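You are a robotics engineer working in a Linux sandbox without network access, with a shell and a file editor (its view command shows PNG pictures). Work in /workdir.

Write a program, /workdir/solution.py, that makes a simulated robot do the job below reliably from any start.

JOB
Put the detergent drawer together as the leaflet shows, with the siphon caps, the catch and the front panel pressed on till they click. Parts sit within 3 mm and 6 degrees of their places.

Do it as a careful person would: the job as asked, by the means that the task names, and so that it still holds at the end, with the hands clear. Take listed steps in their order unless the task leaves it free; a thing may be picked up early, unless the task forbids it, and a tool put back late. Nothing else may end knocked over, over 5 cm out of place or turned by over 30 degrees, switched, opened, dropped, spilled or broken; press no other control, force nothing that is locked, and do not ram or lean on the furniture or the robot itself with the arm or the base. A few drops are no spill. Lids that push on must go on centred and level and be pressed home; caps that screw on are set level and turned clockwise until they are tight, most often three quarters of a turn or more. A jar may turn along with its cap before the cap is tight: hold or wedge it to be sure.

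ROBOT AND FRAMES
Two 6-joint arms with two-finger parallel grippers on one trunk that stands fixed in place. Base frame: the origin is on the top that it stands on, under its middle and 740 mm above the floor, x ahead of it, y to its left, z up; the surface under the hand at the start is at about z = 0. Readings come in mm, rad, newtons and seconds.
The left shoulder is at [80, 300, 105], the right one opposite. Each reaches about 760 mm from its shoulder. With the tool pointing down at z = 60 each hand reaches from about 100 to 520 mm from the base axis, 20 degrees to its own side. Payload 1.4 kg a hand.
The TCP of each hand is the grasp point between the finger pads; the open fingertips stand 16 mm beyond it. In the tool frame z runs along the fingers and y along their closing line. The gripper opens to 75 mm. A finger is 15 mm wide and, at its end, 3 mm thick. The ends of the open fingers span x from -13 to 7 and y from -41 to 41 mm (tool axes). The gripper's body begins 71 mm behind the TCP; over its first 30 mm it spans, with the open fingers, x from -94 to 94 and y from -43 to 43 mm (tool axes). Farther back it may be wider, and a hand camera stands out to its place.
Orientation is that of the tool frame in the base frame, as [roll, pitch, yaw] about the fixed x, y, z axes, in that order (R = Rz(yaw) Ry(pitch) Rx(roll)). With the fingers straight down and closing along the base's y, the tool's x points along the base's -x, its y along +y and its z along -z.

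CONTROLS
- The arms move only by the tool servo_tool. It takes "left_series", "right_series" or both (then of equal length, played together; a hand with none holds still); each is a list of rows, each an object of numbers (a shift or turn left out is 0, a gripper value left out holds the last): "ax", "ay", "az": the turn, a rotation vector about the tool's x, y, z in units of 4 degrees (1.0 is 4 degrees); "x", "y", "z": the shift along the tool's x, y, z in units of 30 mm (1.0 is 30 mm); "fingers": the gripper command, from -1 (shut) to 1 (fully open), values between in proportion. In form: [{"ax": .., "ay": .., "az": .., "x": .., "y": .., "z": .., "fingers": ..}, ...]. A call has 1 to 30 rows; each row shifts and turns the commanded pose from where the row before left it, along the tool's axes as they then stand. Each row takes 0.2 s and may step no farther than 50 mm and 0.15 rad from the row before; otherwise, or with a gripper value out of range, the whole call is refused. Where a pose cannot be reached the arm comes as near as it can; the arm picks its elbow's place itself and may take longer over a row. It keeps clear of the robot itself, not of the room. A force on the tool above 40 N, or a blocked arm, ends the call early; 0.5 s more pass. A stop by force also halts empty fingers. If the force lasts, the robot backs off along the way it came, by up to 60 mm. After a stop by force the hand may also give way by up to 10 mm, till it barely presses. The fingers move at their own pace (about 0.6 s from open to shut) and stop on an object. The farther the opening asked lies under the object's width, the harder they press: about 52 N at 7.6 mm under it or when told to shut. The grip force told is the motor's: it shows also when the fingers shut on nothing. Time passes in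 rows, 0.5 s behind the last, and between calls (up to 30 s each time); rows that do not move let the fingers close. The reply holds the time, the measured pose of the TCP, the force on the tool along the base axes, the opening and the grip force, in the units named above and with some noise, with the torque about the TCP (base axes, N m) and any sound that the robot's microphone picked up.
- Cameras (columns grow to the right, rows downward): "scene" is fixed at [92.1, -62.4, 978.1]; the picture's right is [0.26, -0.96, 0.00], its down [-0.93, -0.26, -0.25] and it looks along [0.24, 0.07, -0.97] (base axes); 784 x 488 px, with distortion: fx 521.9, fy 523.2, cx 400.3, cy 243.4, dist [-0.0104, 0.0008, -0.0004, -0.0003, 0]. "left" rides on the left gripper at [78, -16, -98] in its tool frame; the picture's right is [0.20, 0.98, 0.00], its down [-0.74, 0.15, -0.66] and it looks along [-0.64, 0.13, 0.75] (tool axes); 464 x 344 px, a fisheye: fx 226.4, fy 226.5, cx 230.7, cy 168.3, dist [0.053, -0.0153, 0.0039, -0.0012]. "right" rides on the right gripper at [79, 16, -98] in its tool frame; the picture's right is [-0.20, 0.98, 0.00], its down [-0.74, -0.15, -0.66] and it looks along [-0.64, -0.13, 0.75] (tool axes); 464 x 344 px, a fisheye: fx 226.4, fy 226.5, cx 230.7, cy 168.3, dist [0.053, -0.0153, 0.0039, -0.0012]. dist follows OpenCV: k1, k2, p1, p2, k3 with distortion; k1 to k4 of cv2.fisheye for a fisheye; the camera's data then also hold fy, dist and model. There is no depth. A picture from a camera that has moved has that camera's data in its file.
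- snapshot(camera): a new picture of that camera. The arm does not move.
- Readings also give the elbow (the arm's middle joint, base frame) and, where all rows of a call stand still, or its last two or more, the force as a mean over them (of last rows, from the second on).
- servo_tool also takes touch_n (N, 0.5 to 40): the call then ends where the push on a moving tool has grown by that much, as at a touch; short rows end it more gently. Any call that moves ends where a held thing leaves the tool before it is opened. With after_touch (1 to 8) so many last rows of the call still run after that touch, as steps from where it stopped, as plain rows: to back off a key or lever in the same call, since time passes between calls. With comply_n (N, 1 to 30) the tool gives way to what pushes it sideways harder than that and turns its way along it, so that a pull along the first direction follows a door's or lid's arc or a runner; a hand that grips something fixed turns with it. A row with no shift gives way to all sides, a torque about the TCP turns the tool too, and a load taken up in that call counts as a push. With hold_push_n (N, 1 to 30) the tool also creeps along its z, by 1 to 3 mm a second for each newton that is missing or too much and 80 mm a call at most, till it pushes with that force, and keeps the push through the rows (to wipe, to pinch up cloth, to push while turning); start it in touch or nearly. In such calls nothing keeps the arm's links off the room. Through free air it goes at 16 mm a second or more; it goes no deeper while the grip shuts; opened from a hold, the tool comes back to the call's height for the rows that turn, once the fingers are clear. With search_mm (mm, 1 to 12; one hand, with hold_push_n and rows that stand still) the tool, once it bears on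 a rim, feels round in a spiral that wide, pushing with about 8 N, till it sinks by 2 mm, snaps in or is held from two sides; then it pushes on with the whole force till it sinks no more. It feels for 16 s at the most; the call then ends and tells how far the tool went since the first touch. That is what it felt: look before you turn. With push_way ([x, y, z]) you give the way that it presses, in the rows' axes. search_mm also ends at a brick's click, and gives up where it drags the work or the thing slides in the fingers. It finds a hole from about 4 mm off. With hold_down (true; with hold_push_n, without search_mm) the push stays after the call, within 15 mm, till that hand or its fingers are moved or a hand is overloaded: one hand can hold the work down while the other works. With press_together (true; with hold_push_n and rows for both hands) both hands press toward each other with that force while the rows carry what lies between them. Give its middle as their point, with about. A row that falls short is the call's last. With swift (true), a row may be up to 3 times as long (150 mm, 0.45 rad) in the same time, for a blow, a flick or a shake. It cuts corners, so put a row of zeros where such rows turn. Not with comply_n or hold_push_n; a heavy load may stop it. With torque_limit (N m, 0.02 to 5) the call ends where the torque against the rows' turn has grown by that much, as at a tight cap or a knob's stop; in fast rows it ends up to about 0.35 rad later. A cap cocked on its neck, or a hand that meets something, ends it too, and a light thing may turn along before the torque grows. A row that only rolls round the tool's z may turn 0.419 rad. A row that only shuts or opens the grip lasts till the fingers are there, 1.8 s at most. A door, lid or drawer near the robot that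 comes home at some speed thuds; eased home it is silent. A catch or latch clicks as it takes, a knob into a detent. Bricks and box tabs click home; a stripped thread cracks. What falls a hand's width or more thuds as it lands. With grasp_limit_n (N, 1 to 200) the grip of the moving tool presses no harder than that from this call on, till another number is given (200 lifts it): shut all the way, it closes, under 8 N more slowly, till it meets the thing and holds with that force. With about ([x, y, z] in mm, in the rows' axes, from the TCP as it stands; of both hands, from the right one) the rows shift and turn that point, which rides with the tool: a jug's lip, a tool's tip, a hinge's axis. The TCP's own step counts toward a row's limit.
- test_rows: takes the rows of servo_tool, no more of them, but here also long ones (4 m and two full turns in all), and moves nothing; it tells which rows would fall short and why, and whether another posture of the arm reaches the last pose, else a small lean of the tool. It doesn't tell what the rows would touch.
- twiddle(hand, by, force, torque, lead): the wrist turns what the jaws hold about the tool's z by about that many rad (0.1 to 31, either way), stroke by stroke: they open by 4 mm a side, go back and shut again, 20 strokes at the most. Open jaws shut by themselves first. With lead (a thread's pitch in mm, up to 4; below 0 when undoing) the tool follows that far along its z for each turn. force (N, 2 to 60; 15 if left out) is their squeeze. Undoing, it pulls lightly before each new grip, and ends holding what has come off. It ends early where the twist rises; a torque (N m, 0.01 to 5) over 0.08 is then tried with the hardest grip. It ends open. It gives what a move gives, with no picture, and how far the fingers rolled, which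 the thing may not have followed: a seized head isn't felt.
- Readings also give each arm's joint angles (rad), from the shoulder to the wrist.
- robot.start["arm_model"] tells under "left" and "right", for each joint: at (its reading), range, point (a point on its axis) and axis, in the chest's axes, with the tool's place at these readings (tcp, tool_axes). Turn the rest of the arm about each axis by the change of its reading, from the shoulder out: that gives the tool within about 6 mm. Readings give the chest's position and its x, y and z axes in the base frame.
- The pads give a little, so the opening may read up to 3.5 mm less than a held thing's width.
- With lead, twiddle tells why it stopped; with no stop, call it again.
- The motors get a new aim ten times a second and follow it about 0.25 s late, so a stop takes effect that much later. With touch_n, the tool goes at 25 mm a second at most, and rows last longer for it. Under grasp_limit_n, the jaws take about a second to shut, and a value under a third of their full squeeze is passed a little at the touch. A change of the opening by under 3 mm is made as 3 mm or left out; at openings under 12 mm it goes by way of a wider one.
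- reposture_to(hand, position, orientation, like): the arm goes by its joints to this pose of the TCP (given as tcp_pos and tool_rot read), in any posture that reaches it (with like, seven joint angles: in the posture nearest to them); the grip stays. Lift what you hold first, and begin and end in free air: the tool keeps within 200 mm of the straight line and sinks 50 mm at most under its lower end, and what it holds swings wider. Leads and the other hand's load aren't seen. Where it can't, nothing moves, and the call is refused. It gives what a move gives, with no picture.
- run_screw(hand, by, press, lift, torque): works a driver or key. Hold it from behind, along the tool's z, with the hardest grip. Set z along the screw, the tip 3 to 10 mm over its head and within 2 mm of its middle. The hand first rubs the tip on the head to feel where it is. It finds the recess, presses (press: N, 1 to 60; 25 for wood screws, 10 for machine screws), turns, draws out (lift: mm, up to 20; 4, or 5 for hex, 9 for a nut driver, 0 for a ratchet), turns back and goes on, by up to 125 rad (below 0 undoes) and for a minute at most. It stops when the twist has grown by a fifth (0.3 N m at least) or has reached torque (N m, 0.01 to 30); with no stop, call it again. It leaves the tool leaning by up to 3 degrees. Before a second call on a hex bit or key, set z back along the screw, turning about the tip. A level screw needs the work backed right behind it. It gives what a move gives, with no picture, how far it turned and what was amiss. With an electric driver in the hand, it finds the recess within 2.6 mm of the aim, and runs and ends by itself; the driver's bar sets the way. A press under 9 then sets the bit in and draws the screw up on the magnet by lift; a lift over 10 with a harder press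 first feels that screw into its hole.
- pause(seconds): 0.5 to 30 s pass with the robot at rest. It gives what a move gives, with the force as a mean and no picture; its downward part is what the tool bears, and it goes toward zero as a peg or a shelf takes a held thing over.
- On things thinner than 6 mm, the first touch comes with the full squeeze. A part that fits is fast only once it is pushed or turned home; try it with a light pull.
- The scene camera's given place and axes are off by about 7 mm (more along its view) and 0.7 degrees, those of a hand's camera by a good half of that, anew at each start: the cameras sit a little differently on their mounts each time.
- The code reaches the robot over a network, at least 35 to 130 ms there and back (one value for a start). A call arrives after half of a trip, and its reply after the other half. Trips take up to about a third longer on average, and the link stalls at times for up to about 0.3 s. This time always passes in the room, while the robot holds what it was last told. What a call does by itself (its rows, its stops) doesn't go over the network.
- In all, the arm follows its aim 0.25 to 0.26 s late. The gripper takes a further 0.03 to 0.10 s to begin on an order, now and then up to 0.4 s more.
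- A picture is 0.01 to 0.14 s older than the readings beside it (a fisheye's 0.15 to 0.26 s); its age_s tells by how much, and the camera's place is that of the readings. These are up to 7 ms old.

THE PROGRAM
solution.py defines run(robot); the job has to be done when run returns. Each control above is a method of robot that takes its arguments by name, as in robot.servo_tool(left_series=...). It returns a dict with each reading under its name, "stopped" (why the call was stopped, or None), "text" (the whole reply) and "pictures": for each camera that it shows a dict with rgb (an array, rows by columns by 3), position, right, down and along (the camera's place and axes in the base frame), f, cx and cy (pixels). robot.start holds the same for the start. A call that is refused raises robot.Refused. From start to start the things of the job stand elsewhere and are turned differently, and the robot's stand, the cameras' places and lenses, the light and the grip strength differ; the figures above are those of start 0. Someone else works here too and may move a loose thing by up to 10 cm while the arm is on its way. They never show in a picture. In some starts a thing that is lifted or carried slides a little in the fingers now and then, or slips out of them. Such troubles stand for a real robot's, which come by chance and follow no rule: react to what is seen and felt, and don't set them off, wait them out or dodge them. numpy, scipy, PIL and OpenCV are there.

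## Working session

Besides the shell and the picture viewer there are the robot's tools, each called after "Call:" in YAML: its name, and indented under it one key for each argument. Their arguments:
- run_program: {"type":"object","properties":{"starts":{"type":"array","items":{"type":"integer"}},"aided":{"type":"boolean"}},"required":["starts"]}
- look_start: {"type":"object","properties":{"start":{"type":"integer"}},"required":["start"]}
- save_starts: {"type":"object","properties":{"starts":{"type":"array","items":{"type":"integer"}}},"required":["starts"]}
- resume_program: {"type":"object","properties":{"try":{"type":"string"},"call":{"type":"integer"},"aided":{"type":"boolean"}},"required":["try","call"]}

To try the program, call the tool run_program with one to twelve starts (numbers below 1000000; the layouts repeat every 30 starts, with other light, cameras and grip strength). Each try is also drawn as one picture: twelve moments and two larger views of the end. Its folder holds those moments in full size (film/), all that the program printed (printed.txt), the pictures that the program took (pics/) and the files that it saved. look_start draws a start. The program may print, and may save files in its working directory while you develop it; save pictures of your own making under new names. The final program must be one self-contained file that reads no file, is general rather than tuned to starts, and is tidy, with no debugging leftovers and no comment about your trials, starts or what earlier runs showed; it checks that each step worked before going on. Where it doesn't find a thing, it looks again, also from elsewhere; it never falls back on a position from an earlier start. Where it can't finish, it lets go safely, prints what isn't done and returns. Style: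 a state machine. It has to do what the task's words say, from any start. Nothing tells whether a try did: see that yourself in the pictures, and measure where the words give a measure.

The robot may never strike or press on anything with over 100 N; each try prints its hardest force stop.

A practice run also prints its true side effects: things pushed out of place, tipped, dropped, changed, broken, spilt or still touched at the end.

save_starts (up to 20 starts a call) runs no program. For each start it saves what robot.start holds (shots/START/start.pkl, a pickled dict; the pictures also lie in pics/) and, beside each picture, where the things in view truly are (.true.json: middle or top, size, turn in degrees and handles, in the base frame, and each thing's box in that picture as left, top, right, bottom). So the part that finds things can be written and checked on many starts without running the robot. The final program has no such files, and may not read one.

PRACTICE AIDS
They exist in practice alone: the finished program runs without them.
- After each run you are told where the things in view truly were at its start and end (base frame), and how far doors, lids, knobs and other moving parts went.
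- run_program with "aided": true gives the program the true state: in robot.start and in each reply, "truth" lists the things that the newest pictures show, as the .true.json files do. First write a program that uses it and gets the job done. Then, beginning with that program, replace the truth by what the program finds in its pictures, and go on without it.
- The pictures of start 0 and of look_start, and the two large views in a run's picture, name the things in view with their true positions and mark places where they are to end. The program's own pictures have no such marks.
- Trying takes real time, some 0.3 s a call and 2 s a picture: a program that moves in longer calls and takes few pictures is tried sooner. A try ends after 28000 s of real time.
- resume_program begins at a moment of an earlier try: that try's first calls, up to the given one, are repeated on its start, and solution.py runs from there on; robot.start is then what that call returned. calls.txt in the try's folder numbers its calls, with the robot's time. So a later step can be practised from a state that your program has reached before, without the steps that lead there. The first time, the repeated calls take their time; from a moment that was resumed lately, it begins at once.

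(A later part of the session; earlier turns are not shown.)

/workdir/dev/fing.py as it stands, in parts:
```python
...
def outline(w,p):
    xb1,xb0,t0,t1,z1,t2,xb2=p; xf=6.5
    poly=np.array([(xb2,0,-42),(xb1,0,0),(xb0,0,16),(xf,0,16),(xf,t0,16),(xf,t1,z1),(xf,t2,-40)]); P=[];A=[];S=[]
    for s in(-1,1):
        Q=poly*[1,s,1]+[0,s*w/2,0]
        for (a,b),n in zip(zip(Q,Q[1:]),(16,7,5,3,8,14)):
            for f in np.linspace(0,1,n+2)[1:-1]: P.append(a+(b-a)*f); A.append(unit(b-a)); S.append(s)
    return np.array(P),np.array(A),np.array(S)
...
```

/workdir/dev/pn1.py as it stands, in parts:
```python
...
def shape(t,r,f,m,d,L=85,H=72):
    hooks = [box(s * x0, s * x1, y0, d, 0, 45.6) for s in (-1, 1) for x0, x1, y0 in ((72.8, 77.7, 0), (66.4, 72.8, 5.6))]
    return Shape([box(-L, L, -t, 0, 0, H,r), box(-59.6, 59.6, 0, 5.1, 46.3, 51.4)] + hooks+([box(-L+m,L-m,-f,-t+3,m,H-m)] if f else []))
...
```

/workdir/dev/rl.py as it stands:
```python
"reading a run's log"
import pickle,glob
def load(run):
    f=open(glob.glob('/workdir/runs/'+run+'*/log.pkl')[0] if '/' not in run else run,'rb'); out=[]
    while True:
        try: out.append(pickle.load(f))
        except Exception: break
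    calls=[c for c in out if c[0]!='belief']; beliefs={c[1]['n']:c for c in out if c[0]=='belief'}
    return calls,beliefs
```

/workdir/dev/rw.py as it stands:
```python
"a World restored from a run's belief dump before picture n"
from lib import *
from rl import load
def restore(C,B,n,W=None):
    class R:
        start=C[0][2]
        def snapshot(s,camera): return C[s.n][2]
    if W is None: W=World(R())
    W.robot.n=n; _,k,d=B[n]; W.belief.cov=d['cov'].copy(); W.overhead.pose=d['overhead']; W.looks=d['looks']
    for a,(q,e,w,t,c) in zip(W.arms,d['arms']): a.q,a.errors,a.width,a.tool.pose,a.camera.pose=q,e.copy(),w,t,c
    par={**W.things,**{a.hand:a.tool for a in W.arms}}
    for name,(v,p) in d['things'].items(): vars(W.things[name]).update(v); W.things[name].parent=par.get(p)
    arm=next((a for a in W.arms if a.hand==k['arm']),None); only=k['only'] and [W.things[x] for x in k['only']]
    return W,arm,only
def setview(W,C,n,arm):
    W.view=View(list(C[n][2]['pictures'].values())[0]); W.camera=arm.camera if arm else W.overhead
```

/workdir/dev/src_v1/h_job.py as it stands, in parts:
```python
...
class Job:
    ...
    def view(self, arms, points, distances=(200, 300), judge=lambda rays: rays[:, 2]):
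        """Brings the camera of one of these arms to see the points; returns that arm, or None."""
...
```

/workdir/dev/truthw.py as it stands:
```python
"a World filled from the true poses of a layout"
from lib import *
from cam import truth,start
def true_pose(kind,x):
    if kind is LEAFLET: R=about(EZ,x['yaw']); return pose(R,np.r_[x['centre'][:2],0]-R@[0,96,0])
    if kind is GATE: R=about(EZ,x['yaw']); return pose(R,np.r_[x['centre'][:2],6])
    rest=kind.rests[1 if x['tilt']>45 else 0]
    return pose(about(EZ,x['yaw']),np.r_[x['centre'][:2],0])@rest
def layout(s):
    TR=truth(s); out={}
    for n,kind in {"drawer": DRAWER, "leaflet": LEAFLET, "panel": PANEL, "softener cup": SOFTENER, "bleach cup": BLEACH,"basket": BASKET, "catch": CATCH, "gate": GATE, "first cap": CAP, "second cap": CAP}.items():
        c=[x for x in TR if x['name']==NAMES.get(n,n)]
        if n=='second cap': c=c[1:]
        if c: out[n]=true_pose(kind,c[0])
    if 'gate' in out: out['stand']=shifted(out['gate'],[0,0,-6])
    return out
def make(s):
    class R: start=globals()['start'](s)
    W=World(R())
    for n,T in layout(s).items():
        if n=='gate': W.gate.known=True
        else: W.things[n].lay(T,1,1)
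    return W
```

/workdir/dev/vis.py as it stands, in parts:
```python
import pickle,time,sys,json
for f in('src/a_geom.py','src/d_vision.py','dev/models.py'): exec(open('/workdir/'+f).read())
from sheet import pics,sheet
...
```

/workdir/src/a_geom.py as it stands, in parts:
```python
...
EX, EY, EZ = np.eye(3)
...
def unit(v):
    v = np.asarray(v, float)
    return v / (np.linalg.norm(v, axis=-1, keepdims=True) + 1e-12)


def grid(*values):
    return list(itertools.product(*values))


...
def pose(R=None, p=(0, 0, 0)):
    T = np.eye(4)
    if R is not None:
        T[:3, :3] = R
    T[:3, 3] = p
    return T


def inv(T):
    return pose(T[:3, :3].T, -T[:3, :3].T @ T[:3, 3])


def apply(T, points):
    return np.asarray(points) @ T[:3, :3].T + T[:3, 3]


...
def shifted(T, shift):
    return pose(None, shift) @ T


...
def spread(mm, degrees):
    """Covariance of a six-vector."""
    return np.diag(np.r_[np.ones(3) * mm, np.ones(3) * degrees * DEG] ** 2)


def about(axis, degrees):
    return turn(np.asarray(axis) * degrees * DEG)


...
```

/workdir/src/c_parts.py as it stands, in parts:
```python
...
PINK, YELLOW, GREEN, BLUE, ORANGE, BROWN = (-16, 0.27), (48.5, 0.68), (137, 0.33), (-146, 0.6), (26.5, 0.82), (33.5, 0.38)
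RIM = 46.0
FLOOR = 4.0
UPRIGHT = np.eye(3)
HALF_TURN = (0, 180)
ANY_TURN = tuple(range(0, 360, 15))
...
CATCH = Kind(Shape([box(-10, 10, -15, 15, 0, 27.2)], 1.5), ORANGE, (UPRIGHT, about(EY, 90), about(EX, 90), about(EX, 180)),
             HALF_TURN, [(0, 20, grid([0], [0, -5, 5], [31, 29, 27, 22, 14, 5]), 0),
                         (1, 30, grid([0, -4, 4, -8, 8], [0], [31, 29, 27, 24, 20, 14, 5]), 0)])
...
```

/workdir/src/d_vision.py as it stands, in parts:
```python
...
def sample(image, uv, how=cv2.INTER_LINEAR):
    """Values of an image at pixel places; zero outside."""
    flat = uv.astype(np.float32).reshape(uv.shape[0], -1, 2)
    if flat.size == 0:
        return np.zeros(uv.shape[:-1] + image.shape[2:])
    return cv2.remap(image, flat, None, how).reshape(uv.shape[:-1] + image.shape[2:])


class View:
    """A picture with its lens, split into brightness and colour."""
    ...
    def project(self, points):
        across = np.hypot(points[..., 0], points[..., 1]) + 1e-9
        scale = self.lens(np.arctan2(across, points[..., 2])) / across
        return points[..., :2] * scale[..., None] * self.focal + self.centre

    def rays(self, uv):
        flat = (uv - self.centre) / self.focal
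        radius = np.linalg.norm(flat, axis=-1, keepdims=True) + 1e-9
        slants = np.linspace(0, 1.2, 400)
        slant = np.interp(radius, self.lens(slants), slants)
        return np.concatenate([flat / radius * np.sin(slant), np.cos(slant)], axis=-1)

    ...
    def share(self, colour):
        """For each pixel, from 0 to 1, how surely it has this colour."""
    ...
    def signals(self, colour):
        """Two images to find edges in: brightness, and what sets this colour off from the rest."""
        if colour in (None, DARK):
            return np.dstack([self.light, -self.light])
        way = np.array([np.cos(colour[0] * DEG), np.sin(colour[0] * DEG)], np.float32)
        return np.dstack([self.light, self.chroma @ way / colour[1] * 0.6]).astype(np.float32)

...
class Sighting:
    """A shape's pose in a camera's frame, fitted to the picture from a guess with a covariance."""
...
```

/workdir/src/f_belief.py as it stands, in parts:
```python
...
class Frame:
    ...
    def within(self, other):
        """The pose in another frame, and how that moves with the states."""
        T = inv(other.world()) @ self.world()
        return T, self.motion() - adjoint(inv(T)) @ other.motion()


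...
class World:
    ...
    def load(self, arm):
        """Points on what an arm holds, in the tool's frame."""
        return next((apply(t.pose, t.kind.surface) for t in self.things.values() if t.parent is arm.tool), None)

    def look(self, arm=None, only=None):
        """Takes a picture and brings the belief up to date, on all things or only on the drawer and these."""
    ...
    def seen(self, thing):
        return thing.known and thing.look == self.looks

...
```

```bash
cd /workdir/dev; cat > rb1.py <<'E'
from rw import *
ims=[]
for run,ns in (('012_start1',range(203,212)),('012_start23',range(218,232)),('012_start0',range(62,80))):
    C,B=load(run)
    for n in ns:
        if n not in B: continue
        W,arm,only=restore(C,B,n); W.look(arm,only); p=W.things['catch']
        if not W.seen(p) or arm is None: continue
        T=p.within(W.camera)[0]
        P=np.stack(np.meshgrid(np.arange(-13,13,.125),np.arange(-18,18,.125),[27.6],indexing='ij'),-1)[:,:,0]
        im=sample(W.view.light,W.view.project(apply(T,P)),cv2.INTER_CUBIC); m=im[60:150,50:240].mean()
        prof=im[50:160].mean(0)/m; y=P[0,:,1]; w=np.cos(np.clip(y/13.5,-1,1)*np.pi/2)**2; pr=prof-np.polyval(np.polyfit(y,prof,2,w=w),y)
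        per=np.arange(3,9,.1); A=np.array([(pr*w*np.exp(2j*np.pi*y/k)).sum()/w.sum()*2 for k in per]); k=np.abs(A).argmax()
        print(run,n,'eye',inv(T)[:3,3].round(),'period %.1f amp %.3f phase %.0f'%(per[k],abs(A[k]),np.degrees(np.angle(A[k]))))
        ims.append(np.clip((im/m-.6)*400,0,255).astype(np.uint8))
ims=ims[:18]
while len(ims)%6: ims.append(ims[0]*0)
cv2.imwrite('/workdir/view/a.png',np.vstack([np.hstack(ims[i:i+6]) for i in range(0,len(ims),6)]))
E
python3 rb1.py
```

```text
012_start1 204 eye [ 20. 102. 181.] period 6.1 amp 0.018 phase 51
012_start1 207 eye [ 19. 103. 131.] period 6.3 amp 0.040 phase 29
012_start1 209 eye [ 19. 104. 112.] period 6.0 amp 0.039 phase 27
012_start23 219 eye [ 12. 103. 174.] period 6.1 amp 0.022 phase 46
012_start23 222 eye [ 13. 107. 125.] period 6.2 amp 0.057 phase 27
012_start23 224 eye [ 15. 104. 126.] period 6.1 amp 0.050 phase 24
012_start23 226 eye [ 14. 105. 128.] period 6.1 amp 0.036 phase 16
012_start23 228 eye [ 15. 105. 108.] period 6.2 amp 0.050 phase 9
012_start0 64 eye [ 13. 112. 177.] period 6.1 amp 0.044 phase 48
012_start0 67 eye [ 17. 107. 126.] period 8.9 amp 0.064 phase -7
012_start0 69 eye [ 13. 110. 134.] period 5.9 amp 0.062 phase 21
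012_start0 71 eye [ 15. 111. 134.] period 5.9 amp 0.047 phase 15
012_start0 73 eye [ 14. 111. 132.] period 6.3 amp 0.055 phase 13
012_start0 75 eye [ 13. 110. 134.] period 6.1 amp 0.063 phase 15
012_start0 77 eye [ 14. 110. 114.] period 6.1 amp 0.073 phase 6
```

View /workdir/view/a.png

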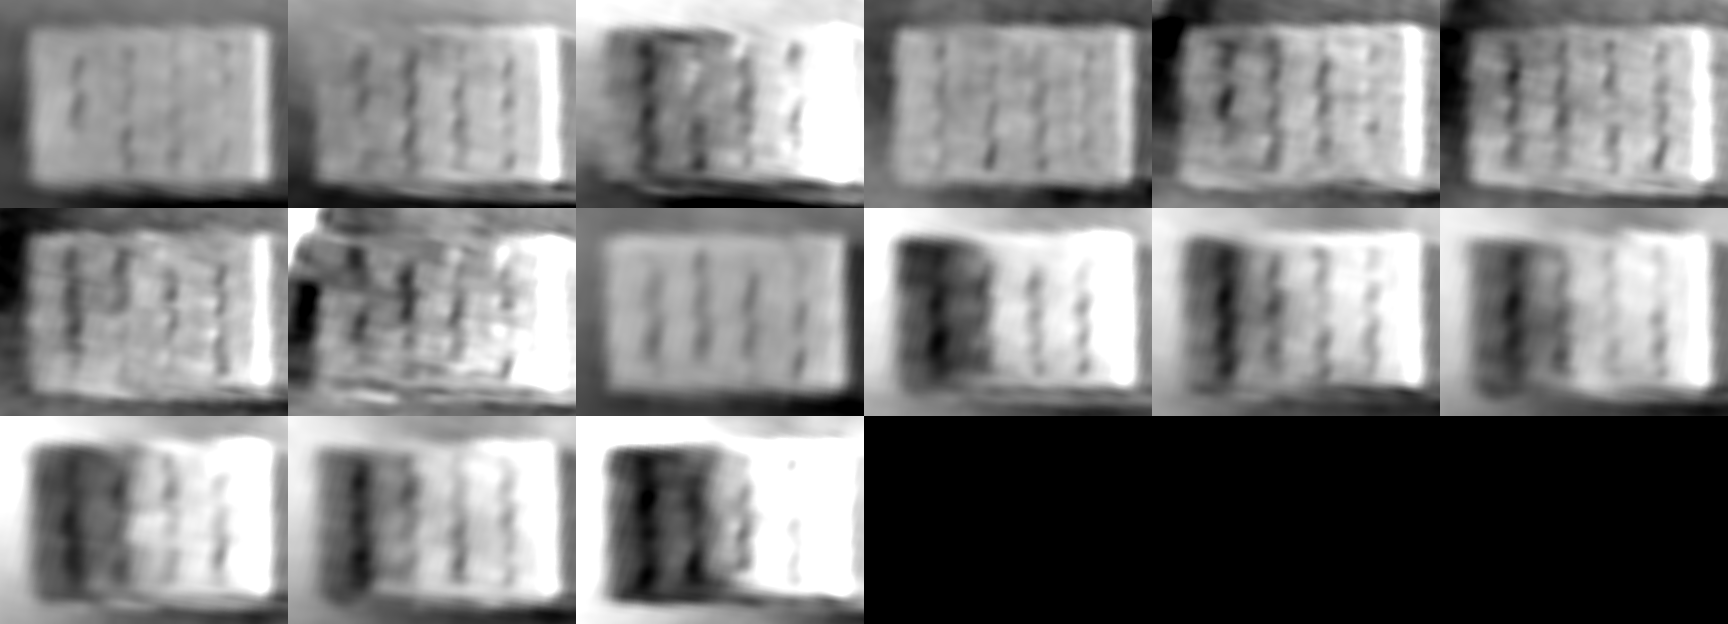

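```bash
cd /workdir; python3 - <<'E'
s=open('src/d_vision.py').read()
s=s.rstrip('\n')+'''


def ribbing(view, T):
    """How strongly the picture has the beat of the catch's ribs where they would be at this pose."""
    y = np.linspace(-12, 12, 49)
    points = np.array(grid(np.linspace(-8, 8, 12), (26.9, 27.7, 28.5), y))[:, [0, 2, 1]].reshape(36, 49, 3)
    values = sample(view.signals(ORANGE), view.project(apply(T, points)))
    taper = np.cos(y / 13 * np.pi / 2)
    trends = np.linalg.qr(taper[:, None] * np.vander(y, 4))[0]
    beat = taper * np.exp(2j * np.pi * y / RIB_PITCH)
    beat = taper * (beat - trends @ (trends.T @ beat)) * 2 / (taper @ taper)
    thirds = np.einsum("xyc,y->xc", values, beat).reshape(3, 12, 2).mean(1)
    return np.abs(thirds).max() / (values[..., 0].mean() + 1)


'''
open('src/d_vision.py','w').write(s)
s=open('src/c_parts.py').read()
s=s.replace("FLOOR = 4.0\n","FLOOR = 4.0\nRIB_PITCH = 6.0\n"); open('src/c_parts.py','w').write(s)
E
cd dev; cat > rb2.py <<'E'
from rw import *
from truthw import layout
mid=pose(None,CATCH.shape.middle); WAYS=[mid@pose(about(EX,a))@inv(mid) for a in (0,90,180,270)]
for run,ns in (('012_start1',range(203,212)),('012_start23',range(218,225)),('012_start0',range(62,70))):
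    C,B=load(run)
    for n in ns:
        if n not in B: continue
        W,arm,only=restore(C,B,n); W.look(arm,only); p=W.things['catch']
        if not W.seen(p) or arm is None: continue
        T=p.within(W.camera)[0]; print(run,n,inv(T)[:3,3].round(),np.array([ribbing(W.view,T@S) for S in WAYS])*100)
L=layout(25)['catch']
for n in (0,47,49,52,58,60,63):
    f='/workdir/runs/006_start25/pics/%03d_right.png'%n; p=json.load(open(f[:-3]+'json')); p['rgb']=cv2.imread(f)[:,:,::-1]; v=View(p)
    T=inv(v.told)@L; sh=v.share(ORANGE); k,lab,st,c=cv2.connectedComponentsWithStats((sh>.5).astype(np.uint8)); j=1+st[1:,4].argmax()
    m=apply(T,CATCH.shape.middle); T=shifted(T,v.rays(c[j])*np.linalg.norm(m)-m)
    s=Sighting(v,CATCH.shape,ORANGE,T,spread(5,4),L[2,:3]); T=s.pose
    print(n,round(s.score,2),inv(T)[:3,3].round(),np.array([ribbing(v,T@S) for S in WAYS])*100)
E
python3 rb2.py
```

```text
012_start1 204 [ 20. 102. 181.] [1.77 0.45 4.87 0.34]
012_start1 207 [ 19. 103. 131.] [3.25 2.78 1.75 0.44]
012_start1 209 [ 19. 104. 112.] [2.75 2.5  0.47 0.56]
012_start23 219 [ 12. 103. 174.] [2.82 0.84 4.86 0.37]
012_start23 222 [ 13. 107. 125.] [3.82 3.94 0.75 0.27]
012_start23 224 [ 15. 104. 126.] [3.46 3.16 0.75 0.46]
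012_start0 64 [ 13. 112. 177.] [3.74 1.25 4.38 0.4 ]
012_start0 67 [ 17. 107. 126.] [4.56 4.46 0.98 0.37]
012_start0 69 [ 13. 110. 134.] [4.08 4.3  0.82 0.22]
0 0.95 [-226.  -32.  176.] [0.43 0.35 0.1  1.04]
47 0.8 [-200.  -18.   40.] [0.74 0.43 2.07 0.27]
49 0.78 [-141. -109.   66.] [0.2  0.83 1.4  0.32]
52 0.95 [-146.   -8.  122.] [0.73 1.16 0.19 1.37]
58 0.66 [-130. -126.   10.] [0.92 0.58 0.85 0.11]
60 0.87 [ -99. -120.  175.] [1.31 0.36 0.96 0.18]
63 0.88 [-102.   30.  208.] [0.29 0.14 0.31 0.04]
```

```bash
cd /workdir; python3 - <<'E'
s=open('src/d_vision.py').read()
s=s[:s.index('def ribbing')]+'''def ribbing(view, T):
    """How clearly the catch's ribs show if it has this pose, as lines on its top or as teeth on its outline.

    Above 1 is clear; None if they can't be told from there.
    """
    ray = unit(inv(T)[:3, 3] - [0, 0, 27])
    if abs(ray[0]) > 0.85:
        lines, channel, clear = grid([9 * np.sign(ray[0])], np.linspace(25.5, 30, 10)), 1, 0.015
    elif ray[2] > 0.4:
        lines, channel, clear = grid(np.linspace(-7, 7, 20), [27.6]), 0, 0.01
    else:
        return None
    y = np.linspace(-12, 12, 49)
    values = sample(view.signals(ORANGE), view.project(apply(T, [[(x, along, z) for along in y] for x, z in lines])))
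    taper = np.cos(y / 13 * np.pi / 2)
    trends = np.linalg.qr(taper[:, None] * np.vander(y, 4))[0]
    beat = taper * np.exp(2j * np.pi * y / RIB_PITCH)
    beat = taper * (beat - trends @ (trends.T @ beat)) * 2 / (taper @ taper)
    return abs(values[..., channel].mean(0) @ beat) / (values[..., 0].mean() + 1) / clear


'''
open('src/d_vision.py','w').write(s)
E
cd dev; sed -i 's/np.array(\[ribbing(\(W.view\|v\),T@S) for S in WAYS\])\*100/np.array([ribbing(\1,T@S) for S in WAYS],float)/' rb2.py; python3 rb2.py
```

```text
012_start1 204 [ 20. 102. 181.] [1.6   nan  nan 0.38]
012_start1 207 [ 19. 103. 131.] [3.47  nan  nan 0.39]
012_start1 209 [ 19. 104. 112.] [3.35  nan  nan 0.42]
012_start23 219 [ 12. 103. 174.] [2.07  nan  nan 0.27]
012_start23 222 [ 13. 107. 125.] [4.98  nan  nan 0.15]
012_start23 224 [ 15. 104. 126.] [4.32  nan  nan 0.39]
012_start0 64 [ 13. 112. 177.] [3.75  nan  nan 0.4 ]
012_start0 67 [ 17. 107. 126.] [4.68  nan  nan 0.27]
012_start0 69 [ 13. 110. 134.] [5.38  nan  nan 0.11]
0 0.95 [-226.  -32.  176.] [0.33  nan  nan  nan]
47 0.8 [-200.  -18.   40.] [0.14 0.15 1.47 0.08]
49 0.78 [-141. -109.   66.] [nan 0.3 nan nan]
52 0.95 [-146.   -8.  122.] [0.36  nan  nan  nan]
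58 0.66 [-130. -126.   10.] [ nan 0.23  nan  nan]
60 0.87 [ -99. -120.  175.] [0.44 0.15  nan  nan]
63 0.88 [-102.   30.  208.] [0.11  nan  nan  nan]
```

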